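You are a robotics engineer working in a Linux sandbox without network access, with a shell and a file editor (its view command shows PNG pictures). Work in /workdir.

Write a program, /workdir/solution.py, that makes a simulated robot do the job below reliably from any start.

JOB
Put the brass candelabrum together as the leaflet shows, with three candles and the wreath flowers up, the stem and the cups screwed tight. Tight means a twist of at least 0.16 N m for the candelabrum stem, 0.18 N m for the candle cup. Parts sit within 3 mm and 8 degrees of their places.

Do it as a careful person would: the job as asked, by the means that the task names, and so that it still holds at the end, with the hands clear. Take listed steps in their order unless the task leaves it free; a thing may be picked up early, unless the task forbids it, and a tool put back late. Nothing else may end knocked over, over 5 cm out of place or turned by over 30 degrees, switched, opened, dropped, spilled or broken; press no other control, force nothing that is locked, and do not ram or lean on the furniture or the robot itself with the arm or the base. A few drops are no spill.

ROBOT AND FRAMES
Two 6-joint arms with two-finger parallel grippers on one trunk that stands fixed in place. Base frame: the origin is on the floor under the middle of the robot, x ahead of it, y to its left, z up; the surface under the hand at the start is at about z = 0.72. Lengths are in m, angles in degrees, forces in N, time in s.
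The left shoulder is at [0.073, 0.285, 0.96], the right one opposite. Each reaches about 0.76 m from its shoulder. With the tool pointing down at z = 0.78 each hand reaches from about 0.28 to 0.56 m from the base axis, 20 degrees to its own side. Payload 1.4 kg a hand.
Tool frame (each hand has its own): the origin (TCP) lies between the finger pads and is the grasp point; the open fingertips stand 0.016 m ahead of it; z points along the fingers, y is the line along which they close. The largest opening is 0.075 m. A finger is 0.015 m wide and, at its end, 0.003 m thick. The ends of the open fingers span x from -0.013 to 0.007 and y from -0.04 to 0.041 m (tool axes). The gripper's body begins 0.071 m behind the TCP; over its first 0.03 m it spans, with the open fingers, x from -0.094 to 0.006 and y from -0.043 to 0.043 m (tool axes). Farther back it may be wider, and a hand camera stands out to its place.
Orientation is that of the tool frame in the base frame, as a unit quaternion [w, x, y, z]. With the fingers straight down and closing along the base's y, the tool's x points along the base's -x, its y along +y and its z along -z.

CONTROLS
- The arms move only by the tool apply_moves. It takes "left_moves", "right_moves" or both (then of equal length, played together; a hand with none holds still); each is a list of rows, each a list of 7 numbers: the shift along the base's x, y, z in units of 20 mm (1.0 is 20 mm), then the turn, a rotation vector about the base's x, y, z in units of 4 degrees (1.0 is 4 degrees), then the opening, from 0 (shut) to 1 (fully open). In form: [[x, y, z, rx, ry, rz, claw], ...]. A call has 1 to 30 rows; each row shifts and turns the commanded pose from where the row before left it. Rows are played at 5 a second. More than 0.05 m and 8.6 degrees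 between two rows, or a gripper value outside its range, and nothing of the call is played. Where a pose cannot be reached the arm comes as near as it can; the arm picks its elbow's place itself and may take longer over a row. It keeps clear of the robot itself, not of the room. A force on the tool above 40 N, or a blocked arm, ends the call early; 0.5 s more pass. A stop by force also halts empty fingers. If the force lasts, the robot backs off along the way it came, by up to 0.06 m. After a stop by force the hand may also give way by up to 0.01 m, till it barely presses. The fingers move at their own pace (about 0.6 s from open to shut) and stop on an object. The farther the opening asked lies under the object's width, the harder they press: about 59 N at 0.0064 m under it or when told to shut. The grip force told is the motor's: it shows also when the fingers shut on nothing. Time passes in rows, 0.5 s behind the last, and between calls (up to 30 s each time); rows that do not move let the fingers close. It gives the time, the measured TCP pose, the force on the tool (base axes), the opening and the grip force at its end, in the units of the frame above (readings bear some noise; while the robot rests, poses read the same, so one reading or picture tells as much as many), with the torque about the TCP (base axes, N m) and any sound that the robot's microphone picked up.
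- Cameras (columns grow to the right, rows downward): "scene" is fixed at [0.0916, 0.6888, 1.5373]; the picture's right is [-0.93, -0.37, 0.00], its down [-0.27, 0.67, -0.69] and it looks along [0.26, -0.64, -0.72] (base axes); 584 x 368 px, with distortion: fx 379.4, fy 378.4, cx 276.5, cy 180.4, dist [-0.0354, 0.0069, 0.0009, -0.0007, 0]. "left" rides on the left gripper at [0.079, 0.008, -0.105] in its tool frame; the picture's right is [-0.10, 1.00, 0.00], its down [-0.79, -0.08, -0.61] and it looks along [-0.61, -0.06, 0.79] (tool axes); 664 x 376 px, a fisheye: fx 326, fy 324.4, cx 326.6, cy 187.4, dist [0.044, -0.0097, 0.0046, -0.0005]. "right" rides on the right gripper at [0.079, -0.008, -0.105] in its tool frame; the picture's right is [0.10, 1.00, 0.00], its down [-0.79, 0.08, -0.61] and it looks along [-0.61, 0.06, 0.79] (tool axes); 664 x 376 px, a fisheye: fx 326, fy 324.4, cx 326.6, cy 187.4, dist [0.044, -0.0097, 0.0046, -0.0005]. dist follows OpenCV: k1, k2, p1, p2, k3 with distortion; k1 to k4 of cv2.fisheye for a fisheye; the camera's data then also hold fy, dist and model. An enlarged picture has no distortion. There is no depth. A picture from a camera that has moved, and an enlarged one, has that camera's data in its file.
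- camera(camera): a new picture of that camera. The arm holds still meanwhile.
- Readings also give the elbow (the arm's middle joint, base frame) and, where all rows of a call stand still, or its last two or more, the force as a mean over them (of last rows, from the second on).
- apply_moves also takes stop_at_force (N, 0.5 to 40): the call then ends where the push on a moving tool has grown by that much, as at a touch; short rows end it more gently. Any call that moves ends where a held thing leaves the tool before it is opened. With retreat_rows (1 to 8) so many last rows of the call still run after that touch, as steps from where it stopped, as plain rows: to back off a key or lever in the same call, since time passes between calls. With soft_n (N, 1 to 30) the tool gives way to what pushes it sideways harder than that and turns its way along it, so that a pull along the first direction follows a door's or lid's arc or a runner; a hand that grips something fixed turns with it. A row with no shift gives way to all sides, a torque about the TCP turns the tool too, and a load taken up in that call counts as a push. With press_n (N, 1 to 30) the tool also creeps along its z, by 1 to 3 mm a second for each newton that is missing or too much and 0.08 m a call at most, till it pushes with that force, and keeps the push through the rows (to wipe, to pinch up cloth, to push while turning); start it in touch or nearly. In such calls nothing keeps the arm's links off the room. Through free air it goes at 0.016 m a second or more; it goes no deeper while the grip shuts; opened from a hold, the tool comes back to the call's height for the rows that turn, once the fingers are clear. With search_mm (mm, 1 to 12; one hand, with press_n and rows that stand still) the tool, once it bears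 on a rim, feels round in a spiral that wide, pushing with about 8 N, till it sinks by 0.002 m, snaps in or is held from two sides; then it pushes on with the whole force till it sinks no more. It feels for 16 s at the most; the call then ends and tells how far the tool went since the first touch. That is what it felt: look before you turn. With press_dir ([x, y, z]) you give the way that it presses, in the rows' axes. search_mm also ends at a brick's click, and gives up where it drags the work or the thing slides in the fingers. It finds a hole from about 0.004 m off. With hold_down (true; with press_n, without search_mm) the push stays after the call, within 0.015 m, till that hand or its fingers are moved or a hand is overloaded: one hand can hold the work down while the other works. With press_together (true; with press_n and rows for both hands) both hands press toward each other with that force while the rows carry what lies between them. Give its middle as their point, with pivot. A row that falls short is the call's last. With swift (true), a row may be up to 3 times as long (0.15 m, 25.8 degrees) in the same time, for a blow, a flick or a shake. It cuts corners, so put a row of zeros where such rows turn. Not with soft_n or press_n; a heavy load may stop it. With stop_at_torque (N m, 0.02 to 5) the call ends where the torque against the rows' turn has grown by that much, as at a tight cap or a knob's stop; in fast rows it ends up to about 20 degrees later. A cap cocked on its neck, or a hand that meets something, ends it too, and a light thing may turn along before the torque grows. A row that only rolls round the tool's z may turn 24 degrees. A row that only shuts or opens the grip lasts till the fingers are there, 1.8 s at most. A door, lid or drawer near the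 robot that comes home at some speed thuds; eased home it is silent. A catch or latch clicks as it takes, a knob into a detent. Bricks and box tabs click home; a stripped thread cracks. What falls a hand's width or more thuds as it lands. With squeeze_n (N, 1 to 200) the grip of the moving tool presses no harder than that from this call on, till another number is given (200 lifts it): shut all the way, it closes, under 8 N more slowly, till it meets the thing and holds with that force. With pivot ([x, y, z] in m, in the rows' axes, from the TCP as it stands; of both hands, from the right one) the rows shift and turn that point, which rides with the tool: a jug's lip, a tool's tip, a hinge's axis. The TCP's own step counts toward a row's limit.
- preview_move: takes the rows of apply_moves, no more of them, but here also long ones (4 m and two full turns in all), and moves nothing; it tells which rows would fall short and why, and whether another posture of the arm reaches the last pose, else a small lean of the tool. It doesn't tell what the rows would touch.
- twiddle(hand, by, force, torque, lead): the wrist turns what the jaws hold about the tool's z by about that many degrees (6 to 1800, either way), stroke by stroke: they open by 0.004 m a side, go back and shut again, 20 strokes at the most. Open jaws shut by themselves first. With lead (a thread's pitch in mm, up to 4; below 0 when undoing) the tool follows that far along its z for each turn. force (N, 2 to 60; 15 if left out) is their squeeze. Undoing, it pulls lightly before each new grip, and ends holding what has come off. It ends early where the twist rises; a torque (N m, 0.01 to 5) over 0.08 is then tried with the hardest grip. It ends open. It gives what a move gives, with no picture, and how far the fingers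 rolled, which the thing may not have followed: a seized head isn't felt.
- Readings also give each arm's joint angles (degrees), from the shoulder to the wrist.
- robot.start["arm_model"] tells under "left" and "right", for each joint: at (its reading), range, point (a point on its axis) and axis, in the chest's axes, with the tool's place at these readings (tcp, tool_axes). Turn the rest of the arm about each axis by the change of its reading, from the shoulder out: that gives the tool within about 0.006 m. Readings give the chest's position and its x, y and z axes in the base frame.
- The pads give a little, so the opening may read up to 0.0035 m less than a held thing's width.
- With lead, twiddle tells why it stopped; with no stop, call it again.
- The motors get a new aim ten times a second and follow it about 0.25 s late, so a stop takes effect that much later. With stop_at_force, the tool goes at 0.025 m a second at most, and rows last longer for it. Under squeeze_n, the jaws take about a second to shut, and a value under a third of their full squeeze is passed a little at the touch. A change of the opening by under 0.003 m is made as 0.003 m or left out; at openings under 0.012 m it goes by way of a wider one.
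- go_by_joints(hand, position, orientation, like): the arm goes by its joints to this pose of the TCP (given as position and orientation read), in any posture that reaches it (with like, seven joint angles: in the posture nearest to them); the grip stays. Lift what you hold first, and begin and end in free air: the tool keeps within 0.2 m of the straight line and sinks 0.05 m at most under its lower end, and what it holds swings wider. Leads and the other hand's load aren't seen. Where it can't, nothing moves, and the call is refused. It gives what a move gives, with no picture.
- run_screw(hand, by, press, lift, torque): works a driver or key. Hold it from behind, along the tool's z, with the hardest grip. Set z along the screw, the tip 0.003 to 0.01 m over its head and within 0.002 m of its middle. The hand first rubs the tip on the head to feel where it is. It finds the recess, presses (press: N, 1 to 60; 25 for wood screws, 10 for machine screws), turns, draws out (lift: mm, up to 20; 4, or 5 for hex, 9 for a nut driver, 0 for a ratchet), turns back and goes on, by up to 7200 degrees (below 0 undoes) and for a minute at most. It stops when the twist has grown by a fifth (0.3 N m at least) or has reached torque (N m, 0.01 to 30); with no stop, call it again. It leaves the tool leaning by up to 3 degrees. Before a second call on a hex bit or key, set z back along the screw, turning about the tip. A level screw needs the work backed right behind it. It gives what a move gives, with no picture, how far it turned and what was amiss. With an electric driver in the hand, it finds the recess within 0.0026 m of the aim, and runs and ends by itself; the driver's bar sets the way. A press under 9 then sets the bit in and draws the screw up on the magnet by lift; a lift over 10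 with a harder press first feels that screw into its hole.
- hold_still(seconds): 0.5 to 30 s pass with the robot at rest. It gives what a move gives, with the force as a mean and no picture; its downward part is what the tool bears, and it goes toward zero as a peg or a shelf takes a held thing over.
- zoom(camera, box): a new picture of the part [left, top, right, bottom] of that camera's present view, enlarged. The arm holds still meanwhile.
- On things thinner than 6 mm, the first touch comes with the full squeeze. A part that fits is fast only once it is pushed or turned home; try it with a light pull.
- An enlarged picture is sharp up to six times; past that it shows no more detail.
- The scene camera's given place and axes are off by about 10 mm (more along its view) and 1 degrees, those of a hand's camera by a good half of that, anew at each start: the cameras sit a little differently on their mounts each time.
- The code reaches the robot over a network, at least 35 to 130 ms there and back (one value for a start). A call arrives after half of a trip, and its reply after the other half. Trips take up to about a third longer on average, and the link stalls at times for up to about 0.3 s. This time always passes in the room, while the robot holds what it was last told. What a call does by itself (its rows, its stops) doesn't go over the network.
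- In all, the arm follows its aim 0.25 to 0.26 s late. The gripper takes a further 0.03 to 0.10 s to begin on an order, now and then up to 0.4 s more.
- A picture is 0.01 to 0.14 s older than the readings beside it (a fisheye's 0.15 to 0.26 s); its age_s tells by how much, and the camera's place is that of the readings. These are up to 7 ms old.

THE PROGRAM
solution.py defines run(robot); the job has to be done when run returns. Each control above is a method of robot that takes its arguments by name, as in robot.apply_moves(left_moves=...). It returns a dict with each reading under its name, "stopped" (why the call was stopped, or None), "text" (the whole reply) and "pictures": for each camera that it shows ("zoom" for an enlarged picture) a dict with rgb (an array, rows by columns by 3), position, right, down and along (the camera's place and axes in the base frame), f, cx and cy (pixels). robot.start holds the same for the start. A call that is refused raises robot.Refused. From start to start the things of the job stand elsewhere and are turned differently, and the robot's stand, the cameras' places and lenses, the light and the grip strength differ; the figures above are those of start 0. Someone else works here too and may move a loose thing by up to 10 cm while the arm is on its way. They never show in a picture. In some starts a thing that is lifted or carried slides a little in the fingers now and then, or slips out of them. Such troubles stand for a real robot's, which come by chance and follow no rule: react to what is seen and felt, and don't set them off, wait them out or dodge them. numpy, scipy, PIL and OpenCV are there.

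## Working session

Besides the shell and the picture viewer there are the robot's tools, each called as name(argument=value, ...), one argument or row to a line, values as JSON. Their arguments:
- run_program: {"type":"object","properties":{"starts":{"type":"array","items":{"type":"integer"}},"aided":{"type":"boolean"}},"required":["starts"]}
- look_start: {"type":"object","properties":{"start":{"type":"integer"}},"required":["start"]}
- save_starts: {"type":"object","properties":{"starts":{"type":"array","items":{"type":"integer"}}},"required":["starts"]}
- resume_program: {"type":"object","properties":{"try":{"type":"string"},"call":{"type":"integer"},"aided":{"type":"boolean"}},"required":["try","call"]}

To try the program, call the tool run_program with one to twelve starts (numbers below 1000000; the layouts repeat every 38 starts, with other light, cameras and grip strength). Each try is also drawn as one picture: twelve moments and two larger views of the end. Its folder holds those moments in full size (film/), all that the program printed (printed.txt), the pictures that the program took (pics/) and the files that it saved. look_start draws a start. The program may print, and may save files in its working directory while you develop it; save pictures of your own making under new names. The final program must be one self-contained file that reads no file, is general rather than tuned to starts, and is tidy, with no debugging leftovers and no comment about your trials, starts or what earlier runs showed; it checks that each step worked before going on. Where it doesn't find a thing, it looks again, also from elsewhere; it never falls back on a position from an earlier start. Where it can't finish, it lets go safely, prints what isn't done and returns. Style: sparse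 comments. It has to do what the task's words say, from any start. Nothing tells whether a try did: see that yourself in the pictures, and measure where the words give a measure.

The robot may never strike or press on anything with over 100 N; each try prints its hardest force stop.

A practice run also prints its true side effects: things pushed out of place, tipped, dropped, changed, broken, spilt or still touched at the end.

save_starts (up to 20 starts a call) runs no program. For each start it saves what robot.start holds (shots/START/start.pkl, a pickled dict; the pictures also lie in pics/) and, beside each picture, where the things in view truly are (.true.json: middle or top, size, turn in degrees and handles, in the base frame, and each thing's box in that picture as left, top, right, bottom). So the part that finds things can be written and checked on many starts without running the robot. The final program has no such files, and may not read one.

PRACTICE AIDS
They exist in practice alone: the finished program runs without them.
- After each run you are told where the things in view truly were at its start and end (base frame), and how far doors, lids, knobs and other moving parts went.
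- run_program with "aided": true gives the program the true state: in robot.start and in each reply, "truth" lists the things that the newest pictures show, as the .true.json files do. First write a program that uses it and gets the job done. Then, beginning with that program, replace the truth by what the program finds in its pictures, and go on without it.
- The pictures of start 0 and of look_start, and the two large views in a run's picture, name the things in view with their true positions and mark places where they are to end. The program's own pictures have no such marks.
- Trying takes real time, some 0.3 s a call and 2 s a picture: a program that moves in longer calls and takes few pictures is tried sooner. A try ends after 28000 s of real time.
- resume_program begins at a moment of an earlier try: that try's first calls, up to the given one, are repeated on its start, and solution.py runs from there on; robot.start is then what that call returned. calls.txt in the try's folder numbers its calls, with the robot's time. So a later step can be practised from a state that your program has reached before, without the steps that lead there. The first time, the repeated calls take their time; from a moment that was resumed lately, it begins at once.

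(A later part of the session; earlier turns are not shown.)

```bash
cd /workdir && cat src/f_hands.py
```

```text
# ---------------------------------------------------------------- handling

Grip = collections.namedtuple("Grip", "height width force")
GRIPS = {
    "foot": Grip(0.0395, 0.008, 60), "stem": Grip(0.036, 0.029, 60), "wreath": Grip(0.01, 0.02, 8),
    "cross": Grip(0.013, 0.026, 60), "pan": Grip(0.012, 0.053, 20), "cup": Grip(0.021, 0.027, 40),
    "candle": Grip(0.08, 0.022, 18),
}
WREATH_WALL = 0.046
YAWS = np.arange(-180, 180, 10) * DEG
Plan = collections.namedtuple("Plan", "cost arm hold goal")


class Lost(Trouble):
    """A part is not where it was thought to be."""


def opening_for(kind):
    return GRIPS[kind].width + 0.02


def release_for(kind):
    return GRIPS[kind].width + (0.008 if kind == "wreath" else 0.012)


def grasps(part):
    """Tool poses that grip a part across its axis, and what speaks against each."""
    frame = part.rot
    if part.kind != "cross" and part.axis[2] < 0.98:
        frame = np.c_[unit(Z - part.axis * part.axis[2]), unit(np.cross(part.axis, Z)), part.axis]
    spins = np.array([0, np.pi]) if part.kind == "cross" else YAWS
    tilts = np.arange(-150, 151, 5 if lies(part) or part.kind == "cross" else 10) * DEG
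    spin, tilt = (a.ravel() for a in np.meshgrid(spins, tilts))
    rot = frame @ downward(spin, tilt)
    keep = (rot[:, 2, 2] < -np.cos(61 * DEG)) & (np.abs(rot[:, 2, 1]) < np.sin(24 * DEG))
    rot, tilt = rot[keep], tilt[keep]
    p = np.tile(part.at(GRIPS[part.kind].height), (len(rot), 1))
    if part.kind == "wreath":
        p = np.vstack([p + s * WREATH_WALL * rot[:, :, 1] for s in (1, -1)])
        rot, tilt = np.vstack([rot @ turn(X * s * 14 * DEG) for s in (1, -1)]), np.r_[tilt, tilt]
        p = p - 0.007 * rot[:, :, 2]
    tips = hand_skin(opening_for(part.kind))
    lift = np.maximum(TABLE + 0.0005 - p[:, 2] - (rot[:, 2] @ tips[tips[:, 2] > 0, :3].T).min(1), 0)
    against = 2.5 * np.abs(rot[:, 2, 1]) + 30 * lift + (0 if lies(part) else 0.3 * np.abs(tilt))
    return p + np.outer(lift, Z), rot, np.where(lift < 0.009, against, np.inf)


def tool_for(hold, p, rot):
    """The tool poses that bring a held part to the given poses."""
    tool = rot @ hold.rot.T
    return p - tool @ hold.p, tool


class Hands:
    """Both arms, with what is known of the things around them."""

    def __init__(self, robot):
        self.arms = left, right = Arm(robot, "left"), Arm(robot, "right")
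        left.other, right.other = right, left
        self.parts, self.fixtures, self.clutter = [], [], []
        self.rng = np.random.default_rng(0)
        self.setbacks = 0

    def solids(self, arm, skip=(), other=None):
        parts = [solid for part in self.parts if part not in (*skip, arm.part) for solid in solids_of(part)]
        return self.fixtures + self.clutter + parts + arm_solids(arm.other, other)

    def travel(self, arm, goal, rest=1):
        if np.abs(goal - arm.q).max() < 2 * DEG:
            return
        stops = route(arm, goal, self.solids(arm), hand_skin(arm.gap, arm.hold))
        if stops is None:
            raise Trouble(f"the {arm.hand} arm finds no clear way")
        pace = 0.6 if arm.part and arm.part.kind == "foot" else 1.0
        path = np.vstack([arm.sweep(b, a, pace) for a, b in zip([arm.q, *stops], stops)])
        stopped = arm.follow(path, rest=rest)
        if stopped:
            raise Trouble(f"the {arm.hand} arm was {stopped}")

    def park(self, arm):
        self.travel(arm, PARK, rest=0)

    def watch(self, arm, points, elevations, skip=(), prefer=None):
        """Brings a hand's camera to where it sees the points, if it can."""
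        solids, skin = self.solids(arm), hand_skin(arm.gap, arm.hold)
        q, along, cost = viewpoints(arm, points.mean(0), solids, skin, elevations, self.rng)
        if not len(q):
            return
        p, rot = arm.chain.pose(q)
        cost = cost + 3 * (1 - in_sight(p + rot @ arm.eye, points, self.solids(arm, skip))) + 0.05 * norm(q - arm.q)
        for k in np.argsort(cost + (prefer(along) if prefer else 0))[:3]:
            if route(arm, q[k], solids, skin) is not None:
                log("  watch", arm.hand, np.round(along[k], 2), round(cost[k], 2))
                return self.travel(arm, q[k], rest=2)

    def plan(self, part, p, rot, extra=0.0, rise=0.04):
        """The cheapest way to grip a part and bring it to one of the given poses, or None."""
        plans = []
        tool_p, tool_rot, against = grasps(part)
        against = against + 0.4 * self.setbacks * self.rng.random(len(against))
        for arm in self.arms:
            cost = rate(arm, tool_p, tool_rot, self.solids(arm, other=PARK), hand_skin(opening_for(part.kind)), against, most=1000)
            holds = {}
            for k in np.argsort(cost)[:np.isfinite(cost).sum()]:
                hold = part.within(tool_p[k], tool_rot[k])
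                holds.setdefault((*np.round(hold.axis * 30), round(hold.p[1] / 0.04)), (cost[k], hold))
            if not holds:
                continue
            holds = list(holds.values())
            tools = (np.concatenate(a) for a in zip(*[tool_for(hold, p, rot) for _, hold in holds]))
            before = np.concatenate([np.broadcast_to(c + extra, len(p)) for c, _ in holds])
            cost = rate(arm, *tools, self.solids(arm, [part], PARK), hand_skin(release_for(part.kind)), before, rise)
            k, j = divmod(cost.argmin(), len(p))
            if np.isfinite(cost.min()):
                plans.append(Plan(cost.min(), arm, holds[k][1], Part(part.kind, p[j], rot[j])))
        return min(plans, key=lambda plan: plan.cost, default=None)

    def refine(self, part, view):
        """Corrects the pose of a part that is at rest."""
        trial = part.copy()
        if part.kind == "wreath":
            points = ring(part.at(0.014), part.axis, 0.044, 60)
            pixels = view.project(points)
            seen = view.inside(pixels) & ~blocked(view.p, points, view.hands, 0.003)
            score = (leafy(sample(balanced(view), pixels)) & seen).sum() / max(seen.sum(), 1) - 0.15
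            flowers = fit_flowers(trial, [view], at_rest(part))
            log("  flowers", flowers)
        else:
            near = [other for other in self.parts if other is not part and norm(other.p - part.p) < 0.2]
            score, = seek([trial], [view], [at_rest(part)], near)
        log("  refine", part.kind, round(score, 2), (trial.middle - part.middle) * 1e3)
        if score < 0.4:
            raise Lost(f"the {part.kind} is not where it was")
        part.p, part.rot = trial.p, trial.rot

    def pick(self, arm, part, hold):
        """Grips and lifts a part; returns False if it lies so differently that a new plan is needed."""
        grip = GRIPS[part.kind]
        self.park(arm.other)
        arm.grip(opening_for(part.kind))
        p, rot = tool_for(hold, part.p, part.rot)
        top = max(piece[:, 2].max() for piece in part.pieces())
        for rise in (np.clip(top + 0.026 - p[2], 0.04, 0.07), 0.04):
            q, room = arm.solve(p + Z * rise, rot)
            if room > DEG and clearance(arm, q, self.solids(arm), hand_skin(arm.gap)) > 0.002:
                break
        self.travel(arm, q, rest=2)
        before = part.copy()
        self.refine(part, arm.zoom(part.middle, SIZES[part.kind] + 0.015))
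        if norm(part.middle - before.middle) > 0.006 or angle(part.axis, before.axis) > 10 * DEG:
            return False
        p, rot = tool_for(hold, part.p, swing(before.axis, part.axis) @ before.rot if part.kind == "wreath" else part.rot)
        if arm.move(p, rot, step=0.012, rest=1, free=False):
            raise Lost(f"the hand met something on its way to the {part.kind}")
        if norm(arm.p - p) > 0.0025:
            arm.move(p, rot, rest=1, free=False)
        log("pick", part.kind, arm.hand, (arm.p - p) * 1e3, "tilt", np.round(angle(hold.axis, -Z) / DEG), hold.p)
        if norm(arm.p - p) < 0.006:
            arm.grip(0, grip.force)
            arm.wait(3)
        log("  gap", arm.gap, arm.grip_force)
        if not -0.004 < arm.gap - grip.width < (0.011 if part.kind == "wreath" else 0.004) or arm.opening:
            raise Lost(f"the fingers missed the {part.kind}")
        seen = part.within(*arm.pose)
        spin = swing(seen.axis, seen.axis * [1, part.kind == "wreath", 1])
        centre = seen.at(grip.height) * [1, 0, 1] + Y * hold.at(grip.height)[1]
        arm.part, arm.origin = part, part.copy()
        arm.hold = Part(part.kind, centre - spin @ seen.axis * grip.height, spin @ seen.rot)
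        arm.move(p + Z * 0.04, rot, step=0.01, rest=1)
        self.check_hold(arm)
        return True

    def check_hold(self, arm):
        part = arm.part
        if part and arm.gap < GRIPS[part.kind].width * 0.45:
            arm.part = arm.hold = None
            raise Lost(f"the {part.kind} slipped out")

    def bring(self, arm, goal, rise):
        """Carries the held part to above its goal."""
        q, room = arm.solve(*tool_for(arm.hold, goal.p + Z * rise, goal.rot))
        if room < -DEG:
            raise Trouble(f"the {arm.hand} arm can't bring the {goal.kind} to its place")
        self.travel(arm, q)
        self.check_hold(arm)

    def let_go(self, arm):
        part, arm.part, arm.hold = arm.part, None, None
        arm.follow(arm.q, free=False)
        arm.grip(max(release_for(part.kind), arm.gap + 0.008))
        self.withdraw(arm)

    def withdraw(self, arm):
        """Takes the hand up and away from what is near its fingers."""
        p, rot = arm.pose
        ways = []
        for way, far in itertools.product((Z, unit(Z - rot[:, 2]), -rot[:, 2]), (0.045, 0.025)):
            path = arm.line(p + way * far, rot, 0.012)
            if path is not None:
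                free = np.minimum(clearance(arm, path, self.solids(arm), hand_skin(arm.gap, arm.hold)), 0.012)
                ways.append((-free.mean() - 0.1 * far, len(ways), path))
        if ways:
            arm.follow(min(ways)[2], rest=1)

    def set_down(self, arm, goal):
        part = arm.part
        self.bring(arm, goal, 0.035)
        arm.move(*tool_for(arm.hold, goal.p + Z * 0.006, goal.rot), step=0.01)
        arm.move(*tool_for(arm.hold, goal.p - Z * 0.002, goal.rot), step=0.004, rest=1, free=False)
        self.check_hold(arm)
        rest = Part(part.kind, [*part.p[:2], goal.p[2]], swing(part.axis, goal.axis) @ part.rot)
        self.let_go(arm)
        part.p, part.rot = rest.p, rest.rot
```

```bash
cd /workdir && cat src/g_job.py
```

```text
# ---------------------------------------------------------------- the job

STEPS = [("foot", 0), ("stem", 0), ("wreath", 0), ("cross", 0), ("pan", 1), ("pan", -1), ("pan", 0),
         ("cup", 0), ("cup", 1), ("cup", -1), ("candle", 1), ("candle", -1), ("candle", 0)]
HEIGHTS = {"stem": 0.024, "wreath": 0.006, "cross": 0.097}
STUD_HEIGHTS = {0: 0.117, 1: 0.093, -1: 0.093}
ON_STUD = {"pan": 0.0, "cup": 0.003, "candle": 0.017}
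SLIDE = {"stem": 0.008, "wreath": 0.008, "cross": 0.0315, "pan": 0.012, "cup": 0.005, "candle": 0.022}
SHORT = {"stem": 0.004, "cup": 0.004, "wreath": 0.004}
KNOBS = {"stem": (0.076, 0.026), "cup": (0.034, 0.0296)}
PITCH = 0.00125
RUN_UP = 900 * DEG
TIGHT = 0.33


class Job(Hands):
    def __init__(self, robot):
        super().__init__(robot)
        self.foot = self.hidden = self.edge = self.wall = None
        self.mounted, self.done = {}, set()
        self.turned = collections.defaultdict(float)

    # -- the room

    def explore(self):
        """Calibrates the arms and finds the things on the table."""
        for arm in self.arms:
            arm.follow(arm.sweep(PARK))
        arms = {arm.hand: arm for arm in self.arms}
        seen = {arm.hand: survey(arm) for arm in self.arms}
        self.hidden = {hand: own_fingers(views) for hand, views in seen.items()}
        views = seen["left"] + seen["right"]
        doubt = calibrate(arms, views, self.hidden)
        scan = Scan(views, self.hidden, doubt=0.002)
        recalibrate(arms, views, [part for part in scan.parts(COUNTS) if part.kind not in ("wreath", "pan") and not scan.propped(part)], *doubt)
        keep(views, "survey")
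        self.take_in(Scan(views, self.hidden))

    def take_in(self, scan):
        known = [part for part in self.parts if part in (self.foot, *self.mounted.values(), *(arm.part for arm in self.arms))]
        self.parts = known + scan.parts({kind: n - sum(part.kind == kind for part in known) for kind, n in COUNTS.items()}, known)
        self.foot = next((part for part in self.parts if part.kind == "foot"), None)
        self.clutter = scan.clutter(self.parts)
        self.fixtures = self.fixtures + [new for new in scan.holders(self.parts) if distance(new.centre * [1, 1, 0] + Z * (TABLE + 0.004), self.fixtures) > 0]
        if self.edge is None and self.parts:
            edges = scan.near_edge()
            places = np.array([part.middle for part in self.parts])
            self.edge, self.wall = max(edges), max(min(edges) + 0.385, places[:, 0].max() + 0.03)
            self.fixtures += [box((self.wall + 0.2, 0, 0.85), (0.2, 1, 0.135)),
                              box((0.5, min(places[:, 1].min() - 0.06, -0.46) - 0.3, 0.74), (0.4, 0.3, 0.035)),
                              box((0.5, max(places[:, 1].max() + 0.12, 0.5) + 0.3, 0.78), (0.3, 0.3, 0.07))]
        log("scene", [(part.kind, np.round(part.middle, 3).tolist(), round(angle(part.axis, Z) / DEG)) for part in self.parts], self.edge, self.wall)

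    def look_again(self):
        """Looks over the table from new places, and finds the candelabrum and the loose parts anew."""
        views = []
        for arm in self.arms:
            if arm.part:
                self.park(arm)
        for arm in (arm for arm in self.arms if not arm.part):
            self.park(arm.other)
            arm.grip(OPENING)
            for q in np.clip(SURVEY + self.rng.normal(0, 3 * DEG, SURVEY.shape), LOW + 4 * DEG, HIGH - 4 * DEG):
                solids, skin = self.solids(arm), hand_skin(OPENING)
                if clearance(arm, q, solids, skin) > 0.02 and arm.chain.pose(q)[0][2] > TABLE + 0.13 and route(arm, q, solids, skin) is not None:
                    self.travel(arm, q, rest=2)
                    views.append(arm.look())
            self.park(arm)
        keep(views, "again")
        if len(views) < 4:
            raise Trouble("the hands find no places to look from")
        if self.foot and all(arm.part is not self.foot for arm in self.arms):
            self.find_candelabrum(Scan(views, self.hidden))
        if all(arm.part is None for arm in self.arms):
            self.take_in(Scan(views, self.hidden, self.built().pieces()[len(SHAPES["foot"]):] if self.mounted else ()))

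    def find_candelabrum(self, scan):
        self.level()
        guesses = sorted([*scan.guesses("foot", False), *scan.guesses("wreath", False)], key=lambda pair: -pair[0])
        spins = np.arange(0, 180, 10) * DEG if ("cross", 0) in self.mounted else [0.0]
        others = [part for key, part in self.mounted.items() if key[0] == "wreath"]
        home, best = self.foot.copy(), (0.3, None)
        for p, spin in itertools.product([home.p] + [guess.p for _, guess in guesses[:3]], wrap(2 * np.array(spins)) / 2):
            self.foot.p, self.foot.rot = p, turn(Z * spin) @ home.rot
            self.line_up()
            built = self.built()
            score, = fit([built], scan.nearest(built)[:4], [self.steadiness()], others, 0.008, 6)
            if score > best[0]:
                best = score, built
            if score > 0.55:
                break
        log("candelabrum", round(best[0], 2), best[1] and (best[1].p - home.p) * 1e3)
        self.foot.p, self.foot.rot = (best[1] or home).p, (best[1] or home).rot
        self.line_up()
        if best[1] is None:
            raise Lost("the candelabrum is not to be seen")

    # -- the candelabrum

    def seat(self, kind, stud=0):
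        """Where a part belongs, in the frame of the foot, whose x runs along the cross arm."""
        return X * SPAN * stud + Z * (STUD_HEIGHTS[stud] + ON_STUD[kind] if kind in ON_STUD else HEIGHTS[kind])

    def place_of(self, kind, stud=0):
        return self.foot.p + self.foot.rot @ self.seat(kind, stud)

    def level(self):
        self.foot.p, self.foot.rot = np.r_[self.foot.p[:2], TABLE], swing(self.foot.axis, Z) @ self.foot.rot

    def line_up(self):
        for key, part in self.mounted.items():
            part.p, part.rot = self.place_of(*key), self.foot.rot

    def steadiness(self):
        return spread_of(0.004, 0.002, 0.005, 0.08 if ("cross", 0) in self.mounted else 1e-3)

    def built(self, without=None):
        """What has been put together, but for the wreath, as one part."""
        keys = [key for key, part in self.mounted.items() if key[0] != "wreath" and part is not without]
        return Part("foot", self.foot.p, self.foot.rot, SHAPES["foot"] + [piece + self.seat(*key) for key in keys for piece in SHAPES[key[0]]])

    def measure(self, arm, part):
        """Finds the candelabrum and a part near it in a picture of each hand; returns whether the part was seen."""
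        wreath = part.kind == "wreath"
        views = [hand.zoom(part.at(min(part.height / 4, 0.02)), max(SIZES[part.kind], 0.045) + (0.015 if wreath else 0.005)) for hand in self.arms]
        keep(views, part.kind)
        loose = leeway([1e-5 if hand is arm else 2e-3 for hand in self.arms])
        self.level()
        built, seen = self.built(part), part.copy()
        brass = (self.foot, *self.mounted.values(), part)
        others = [other for other in self.parts if other not in brass or other.kind == "wreath"]
        spread = spread_of(0.003, 0.003, 0.04, 0.1 if part.kind == "cross" else 1e-3)
        if arm.part is part:
            tool = linalg.block_diag(arm.rot, arm.rot)
            spread = tool * np.square([3e-3, 3e-3 if wreath else 3e-4, 3e-3, 0.015, 0.08, 0.015]) @ tool.T
        if wreath:
            base, = fit([built], views, [self.steadiness()], others, loose=loose)
            for v in views:
                v.p, v.rot = v.fitted
            score = fit_flowers(seen, views, spread_of(0.004, 0.002, 0.04, 1) if arm.part else spread_of(0.005, 0.001, 0.01, 1)) / 8
        else:
            score, base = seek([seen, built], views, [spread, self.steadiness()], others, loose)
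        log("  measure", part.kind, round(score, 2), round(base, 2), np.round((seen.middle - part.middle) @ arm.rot * 1e3, 1), np.round(turn_of(swing(part.axis, seen.axis)) @ arm.rot / DEG, 1), "base", np.round((built.p - self.foot.p) * 1e3, 1), np.round(turn_of(built.rot @ self.foot.rot.T) / DEG, 1))
        if base < 0.35:
            raise Lost("the candelabrum is not where it was")
        self.foot.p, self.foot.rot = built.p, built.rot
        self.line_up()
        if score > 0.35:
            part.p, part.rot = seen.p, seen.rot
            if arm.part is part:
                arm.hold = seen.within(*arm.pose)
        return score > 0.35

    def second_view(self, arm, kind, stud):
        """Sets the other hand's camera to look at a seat, across the jaws of this one."""
        skip = [self.foot] + [part for key, part in self.mounted.items() if key[1] == stud or key[0] == "cross"]
        skip += [part for part in self.parts if part is arm.part or norm(part.p - self.place_of(kind, stud)) < 0.02]
        if kind == "wreath":
            return self.watch(arm.other, self.place_of(kind) + FLOWERS, (46, 62), [part for part in skip if part.kind in ("foot", "wreath")])
        points = np.vstack([ring(self.mouth(kind, stud) + Z * h, Z, 0.016, 4) for h in (-0.012, 0.004)])
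        jaws, row = arm.rot[:, 1], self.foot.rot[:, 0] * (kind in ON_STUD)
        self.watch(arm.other, points, (10, 45), skip, lambda along: 2.5 * (1 - np.abs(along @ jaws)) - 2 * along[:, 2] + 1.5 * (along @ row) ** 6)

    def mouth(self, kind, stud):
        """Where a part first meets its stud or cup."""
        return self.place_of(kind, stud) + Z * (SLIDE[kind] + SHORT.get(kind, 0))

    def sits(self, arm, kind, stud, part):
        """Whether a part that has been let go is seen in its place."""
        if not self.measure(arm, part):
            raise Lost(f"the {kind} is not to be seen in its place")
        off = part.p - self.place_of(kind, stud)
        log("  sits", kind, off * 1e3, round(angle(part.axis, Z) / DEG, 1))
        return norm(off[:2]) < 0.002 + 0.001 * (kind != "wreath") and off[2] < 0.003 and angle(part.axis, Z) < 7 * DEG

    # -- where to build

    def spots(self, part, radius):
        """Free places on the table, with how free each is."""
        xs, ys = np.arange(self.edge + radius + 0.01, self.wall - radius, 0.01), np.arange(-0.4, 0.4, 0.01)
        grid = np.stack(np.meshgrid(xs, ys, TABLE), -1).reshape(-1, 3)
        solids = self.fixtures + self.clutter + [s for other in self.parts if other is not part for s in solids_of(other)]
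        room = np.minimum(distance(grid + Z * 0.004, solids, radius + 0.04), distance(grid + Z * 0.03, solids, radius + 0.04))
        return grid[room > radius], room[room > radius] - radius

    def stud_cost(self, p):
        """How ill places suit a stud: for reach, and for what stands or lies around them."""
        small = [part for part in self.parts if part.kind in ON_STUD]
        reach = np.array([norm((p - arm.chain.points[0])[..., :2]) for arm in self.arms])
        supplier = int(sum(part.p[1] for part in small) < 0)
        cost = np.maximum(reach.min(0) / 0.04 - 10.5, 0) ** 2 + np.maximum(reach[supplier] / 0.08 - 5.5, 0) ** 2
        cost += np.maximum(8 - p[..., 0] / 0.04, 0) ** 2 + np.maximum(3 - (self.wall - p[..., 0]) / 0.04, 0) ** 2
        for part in small:
            cost += np.maximum((3.4 if part.kind == "candle" else 2.4) - norm((p - part.middle)[..., :2]) / 0.04, 0) ** 2 / 2
        return cost

    def cross_cost(self, p):
        return sum(self.stud_cost(p[..., None, :] + s * SPAN * heading(YAWS)) for s in (1, -1))

    def set_foot(self):
        """Moves the foot to where both hands can work on it, unless it is there."""
        for _ in range(4):
            spots, free = self.spots(self.foot, SIZES["foot"] + 0.008)
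            spots, free = np.vstack([self.foot.p, spots]), np.r_[0.01, free]
            reach = np.max([norm((spots - arm.chain.points[0])[:, :2]) for arm in self.arms], 0)
            cost = 2 * self.stud_cost(spots) + self.cross_cost(spots).min(1) + np.maximum(reach / 0.04 - 11, 0) ** 2 + np.maximum(1 - free / 0.025, 0)
            best = 1 + np.argsort(cost[1:])[:30]
            log("spot", np.round(spots[0], 3), round(cost[0], 1), np.round(spots[best[:1]], 3), cost[best[:1]])
            arm = next((arm for arm in self.arms if arm.part), None)
            if not arm and cost[0] < cost.min() + 1.5:
                return
            p, rot = spots[best].repeat(12, 0), np.tile(turn(np.outer(YAWS[::3], Z)), (len(best), 1, 1))
            if not arm:
                plan = self.plan(self.foot, p, rot, cost[best].repeat(12))
                if plan is None:
                    return
                if not self.pick(plan.arm, self.foot, plan.hold):
                    continue
                arm = plan.arm
            self.set_down(arm, self.goal_for(arm, p, rot, cost[best].repeat(12), 0.04))
            return self.refine(self.foot, arm.zoom(self.foot.middle, 0.08))
        raise Trouble("the foot could not be picked up")

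    # -- fetching

    def goals(self, kind, stud):
        """The poses in which a part may be brought to its seat, their extra costs and the height it comes from."""
        rot = turn(np.outer(YAWS, Z))
        p = np.tile(self.place_of(kind, stud) + Z * SHORT.get(kind, 0), (len(rot), 1))
        return p, rot, self.cross_cost(self.foot.p) if kind == "cross" else 0.0, 0.135 if kind == "wreath" else 0.02 + SLIDE[kind]

    def goal_for(self, arm, p, rot, extra, rise):
        """The best of the poses for the part as it is held; if there is none, the part is put back."""
        kind = arm.part.kind
        cost = rate(arm, *tool_for(arm.hold, p, rot), self.solids(arm, other=PARK), hand_skin(release_for(kind)) - [0, 0, 0, 0.002], extra, rise)
        if not np.isfinite(cost.min()):
            self.set_down(arm, arm.origin)
            raise Trouble(f"the {kind} can't be brought to its place as it is held")
        return Part(kind, p[cost.argmin()], rot[cost.argmin()])

    def restage(self, part, p, rot, extra, rise):
        """A plan to lay a part down where it can be gripped so as to bring it to one of the poses."""
        spots, free = self.spots(part, SIZES[part.kind] + 0.008)
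        flat = lies(part)
        model = Part(part.kind, Z * (TABLE + flat * POSES[part.kind, flat][0]), lying(0) if flat else np.eye(3))
        tool_p, tool_rot, against = grasps(model)
        usable = np.flatnonzero(np.isfinite(against) & (np.abs(tool_rot[:, 0, 1]) < 0.01) & (tool_rot[:, 1, 1] > (-1.1 if flat else 0)) & (np.abs(tool_rot[:, 2, 1]) < 0.3))
        skin = hand_skin(opening_for(part.kind))
        found = []
        for arm, k in itertools.product(self.arms, usable if len(spots) else ()):
            hold, solids = model.within(tool_p[k], tool_rot[k]), self.solids(arm, [part], PARK)
            after = against[k] + rate(arm, *tool_for(hold, p, rot), solids, skin, extra, rise).min()
            if np.isfinite(after):
                at, rots = self.rng.integers(len(spots), size=500), turn(np.outer(self.rng.uniform(-np.pi, np.pi, 500), Z)) @ model.rot
                places = spots[at] + (model.p[2] - TABLE) * Z - flat * rots[:, :, 2] * part.height / 2
                wide = skin + [0, 0, 0, 0.003] * (skin[:, 3:] > 0.0025)
                cost = rate(arm, *tool_for(hold, places, rots), solids, wide, after + 0.5 * np.maximum(1 - free[at] / 0.03, 0) ** 2, most=60)
                found += [(cost[j], places[j], rots[j]) for j in np.flatnonzero(np.isfinite(cost))]
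        if not found:
            return None
        cost, places, rots = (np.array(a) for a in zip(*sorted(found, key=lambda f: f[0])[:300]))
        if flat:
            part.rot = swing(lying(np.arctan2(part.axis[1], part.axis[0]))[:, 2], part.axis) @ lying(np.arctan2(part.axis[1], part.axis[0]))
        return self.plan(part, places, rots, 1.5 * cost)

    def fetch(self, kind, stud):
        """Picks up a loose part of a kind; returns the arm that holds it."""
        for _ in range(6):
            goals = self.goals(kind, stud)
            loose = [part for part in self.parts if part.kind == kind and part not in self.mounted.values()]
            loose = [part for part in loose if norm(part.p - self.place_of(kind, stud)) < 0.04] or loose
            if not loose:
                raise Lost(f"no loose {kind} is to be seen")
            plans = [(plan, part) for part in loose if (plan := self.plan(part, *goals))]
            if plans:
                plan, part = min(plans, key=lambda pair: pair[0].cost)
                log("plan", kind, stud, round(plan.cost, 2), plan.arm.hand)
                if self.pick(plan.arm, part, plan.hold):
                    return plan.arm
                continue
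            plans = ((plan, part) for part in loose if kind != "cross" and (plan := self.restage(part, *goals)))
            plan, part = next(plans, (None, None))
            if plan is None:
                raise Trouble(f"neither hand can bring a {kind} to its place")
            log("restage", kind, round(plan.cost, 2), plan.arm.hand, plan.goal.p, plan.goal.axis)
            if self.pick(plan.arm, part, plan.hold):
                self.set_down(plan.arm, plan.goal)
        raise Trouble(f"the {kind} could not be picked up")

    # -- fitting together

    def carry(self, arm, p, **options):
        """Moves the held part, upright, in a straight line."""
        part = arm.part
        arm.move(*tool_for(arm.hold, p, swing(part.axis, Z) @ part.rot), **options)
        self.check_hold(arm)

    def lay_wreath(self, arm):
        """Centres the held wreath just above the foot."""
        wreath = arm.part
        for attempt in range(16):
            aim = self.place_of("wreath") + Z * SHORT["wreath"]
            if attempt and norm((wreath.p - aim)[:2]) < 0.0007 + 5e-5 * attempt and abs(wreath.p[2] - aim[2]) < 0.0025:
                self.measure(arm, wreath)
                log("  wreath", attempt, (wreath.p - self.place_of("wreath")) * 1e3)
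                if norm((wreath.p - self.place_of("wreath"))[:2]) < 0.0012:
                    return
            elif not attempt:
                self.measure(arm, wreath)
            self.carry(arm, self.place_of("wreath") + Z * SHORT["wreath"], step=0.004, rest=1)

    def insert(self, arm, kind, stud):
        """Lowers the held part onto its stud or into its cup, pecking at the likeliest places till it goes in."""
        part, depth = arm.part, SLIDE[kind]
        grid = np.stack(np.meshgrid(*[np.arange(-0.005, 0.0051, 0.0004)] * 2, 0.0), -1)[:, :, 0]
        for attempt in range(24):
            if attempt % 6 == 0:
                self.measure(arm, part)
                chance = (1 + (norm(grid) / (0.002 + 5e-5 * attempt)) ** 2) ** -3
            mouth = self.mouth(kind, stud)
            aim = mouth + grid.reshape(-1, 3)[ndimage.gaussian_filter(chance, 2).argmax()]
            self.carry(arm, aim + Z * 0.003, step=0.003, rest=1)
            self.carry(arm, aim - Z * 0.007, step=0.0015, rest=1, free=False)
            log("  peck", np.round((aim - mouth)[:2] * 1e3, 1), np.round((part.p - mouth) * 1e3, 1), arm.force)
            chance *= 1 - 0.85 * (norm((mouth + grid - part.p)[..., :2]) < 0.001)
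            if part.p[2] < mouth[2] - 0.003:
                self.carry(arm, np.r_[part.p[:2], mouth[2] - depth], step=0.002, rest=1, free=False, push=-2 * Z)
                seen = self.measure(arm, part)
                off = part.p - self.mouth(kind, stud)
                log("  down", np.round(off * 1e3, 1), arm.force, depth)
                if not seen or norm(off[:2]) < 0.003 and off[2] < -0.5 * depth:
                    return
            self.carry(arm, np.r_[part.p[:2], mouth[2] + 0.007], step=0.004, rest=attempt % 6 // 5)
        raise Trouble(f"the {kind} does not go on")

    def stroke_for(self, kind, stud, gap):
        """The arm that can turn a part farthest at a time, and the turns of its hand at both ends of the stroke."""
        p = np.tile(self.place_of(kind, stud) + Z * KNOBS[kind][0], (72, 1))
        choices = []
        for arm in self.arms:
            yaws = np.arange(-180, 180, 5) * DEG - arm.side * arm.chain.solve(p[0], downward(0))[0][0]
            solids = self.solids(arm, [self.mounted[kind, stud]], PARK)
            runs, count = ndimage.label(np.isfinite(rate(arm, p, downward(yaws), solids, hand_skin(gap) + [0, 0, 0, 0.003], rise=0.03)))
            for span in (yaws[runs == k + 1] for k in range(count)):
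                trim = max(np.ptp(span) - 190 * DEG, 0) / 2
                choices.append((np.ptp(span), arm, span[-1] - trim, span[0] + trim))
        width, *choice = max(choices, key=lambda choice: choice[0], default=[0])
        if width < 44 * DEG:
            raise Trouble(f"neither hand can turn the {kind}")
        log("screw", kind, stud, choice[0].hand, round(choice[1] / DEG), round(choice[2] / DEG))
        return choice

    def screw(self, kind, stud):
        """Runs a part down its thread with a light grip, then turns it against its stop till it gives no more."""
        key = kind, stud
        height, width = KNOBS[kind]
        gap = width + 0.014
        arm, first, last = self.stroke_for(kind, stud, gap)

        def knob():
            return self.place_of(kind, stud) + Z * (height + max(SHORT[kind] - self.turned[key] / (2 * np.pi) * PITCH, 0))

        def roll(start, end, step, press=0.0, **options):
            yaws = np.linspace(start, end, int(abs(end - start) / step) + 2)[1:]
            stopped = arm.follow(arm.solve(np.tile(knob(), (len(yaws), 1)), downward(yaws))[0], push=-press * Z, **options)
            middle = (start + end) / 2
            return stopped, middle + wrap(np.arctan2(-arm.rot[1, 0], -arm.rot[0, 0]) - middle)

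        def clasp(force):
            arm.grip(0, force)
            arm.wait(2)
            if abs(arm.gap - width) > 0.004:
                del self.mounted[key], self.turned[key]
                raise Lost(f"the {kind} is not on its stud")

        self.park(arm.other)
        arm.grip(gap)
        self.travel(arm, arm.solve(knob() + Z * 0.03, downward(first))[0], rest=2)
        arm.move(knob(), downward(first), step=0.012, rest=1)
        firm, yaw, press = 0, first, 2 if stud else 14
        while firm < (1 if self.turned[key] > RUN_UP else 3):
            if self.turned[key] > 8 * 2 * np.pi:
                del self.mounted[key], self.turned[key]
                raise Trouble(f"the {kind} turns without getting tight")
            clasp(20)
            stopped, end = roll(yaw, last, 7 * DEG, free=False, stop_at_torque=0.1)
            self.turned[key], yaw = self.turned[key] + yaw - end, end
            log("  stroke", bool(stopped), round(self.turned[key] / DEG), arm.gap, arm.torque, arm.force, np.round((arm.p - knob()) * 1e3, 1))
            for _ in range(4 if stopped else 0):
                if yaw - last < 38 * DEG:
                    arm.grip(gap)
                    _, yaw = roll(yaw, min(first, last + 80 * DEG), 7 * DEG)
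                clasp(50)
                roll(yaw, yaw - DEG, 0.3 * DEG, press, free=False)
                stopped, end = roll(yaw - DEG, yaw - 36 * DEG, 1.25 * DEG, press, free=False, stop_at_torque=TIGHT)
                gain, yaw = yaw - end, end
                self.turned[key] += gain
                log("  tighten", bool(stopped), round(gain / DEG, 1), arm.gap, arm.torque, arm.force)
                if not stopped:
                    roll(yaw, yaw, DEG, free=False)
                    break
                if gain < 5 * DEG:
                    firm += 1
                    break
            arm.grip(gap)
            if firm < (1 if self.turned[key] > RUN_UP else 3):
                _, yaw = roll(yaw, first, 7 * DEG)
        self.withdraw(arm)

    def install(self, kind, stud):
        if kind == "foot":
            return self.set_foot()
        for _ in range(5):
            if (kind, stud) in self.mounted:
                return self.screw(kind, stud) if kind in KNOBS else None
            arm = next((arm for arm in self.arms if arm.part), None) or self.fetch(kind, stud)
            part, goals = arm.part, self.goals(kind, stud)
            self.park(arm.other)
            self.bring(arm, self.goal_for(arm, *goals), goals[-1])
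            self.carry(arm, self.mouth(kind, stud) + Z * (0 if kind == "wreath" else 0.008), step=0.012, rest=1)
            self.second_view(arm, kind, stud)
            self.lay_wreath(arm) if kind == "wreath" else self.insert(arm, kind, stud)
            self.let_go(arm)
            part.p[2] = self.place_of(kind, stud)[2]
            if kind in KNOBS or self.sits(arm, kind, stud, part):
                if kind == "cross":
                    self.foot.rot = swing(part.axis, self.foot.axis) @ part.rot
                self.mounted[kind, stud] = part
                self.line_up()
        raise Trouble(f"the {kind} does not come to sit in its place")

    # -- the whole

    def recover(self):
        """Gets both hands clear after a setback."""
        for arm in self.arms:
            arm.resync()
            with contextlib.suppress(Lost):
                self.check_hold(arm)
            if not arm.part and not arm.opening:
                arm.grip(arm.gap + 0.014)
            if clearance(arm, arm.q, self.solids(arm), hand_skin(arm.gap, arm.hold)) < 0.015:
                self.withdraw(arm)

    def work(self, refused):
        self.explore()
        stale = any(sum(part.kind == kind for part in self.parts) < n for kind, n in COUNTS.items())
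        for _ in range(len(STEPS) + 12):
            step = next((step for step in STEPS if step not in self.done), None)
            if step is None:
                return
            try:
                if stale:
                    self.look_again()
                stale = False
                if self.foot is None:
                    raise Lost("the foot is not to be seen")
                self.install(*step)
                self.done.add(step)
                self.setbacks = 0
                log("== done", step)
            except (Trouble, refused) as trouble:
                log("!! setback", step, trouble)
                stale, self.setbacks = True, self.setbacks + 1
                if self.setbacks > 4:
                    raise
                self.recover()

    def finish(self, refused):
        """Puts back what is still held and takes the hands clear."""
        with contextlib.suppress(Trouble, refused):
            self.recover()
        for arm in self.arms:
            with contextlib.suppress(Trouble, refused):
                if arm.part:
                    self.set_down(arm, arm.origin)
            with contextlib.suppress(Trouble, refused):
                self.park(arm)


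def run(robot):
    job = Job(robot)
    try:
        job.work(robot.Refused)
    except (Trouble, robot.Refused) as trouble:
        print(f"Stopped: {trouble}.")
    job.finish(robot.Refused)
    left = [kind for kind, stud in STEPS if (kind, stud) not in job.done]
    print("Not done: " + ", ".join(left) + "." if left else "The candelabrum is put together.")
```

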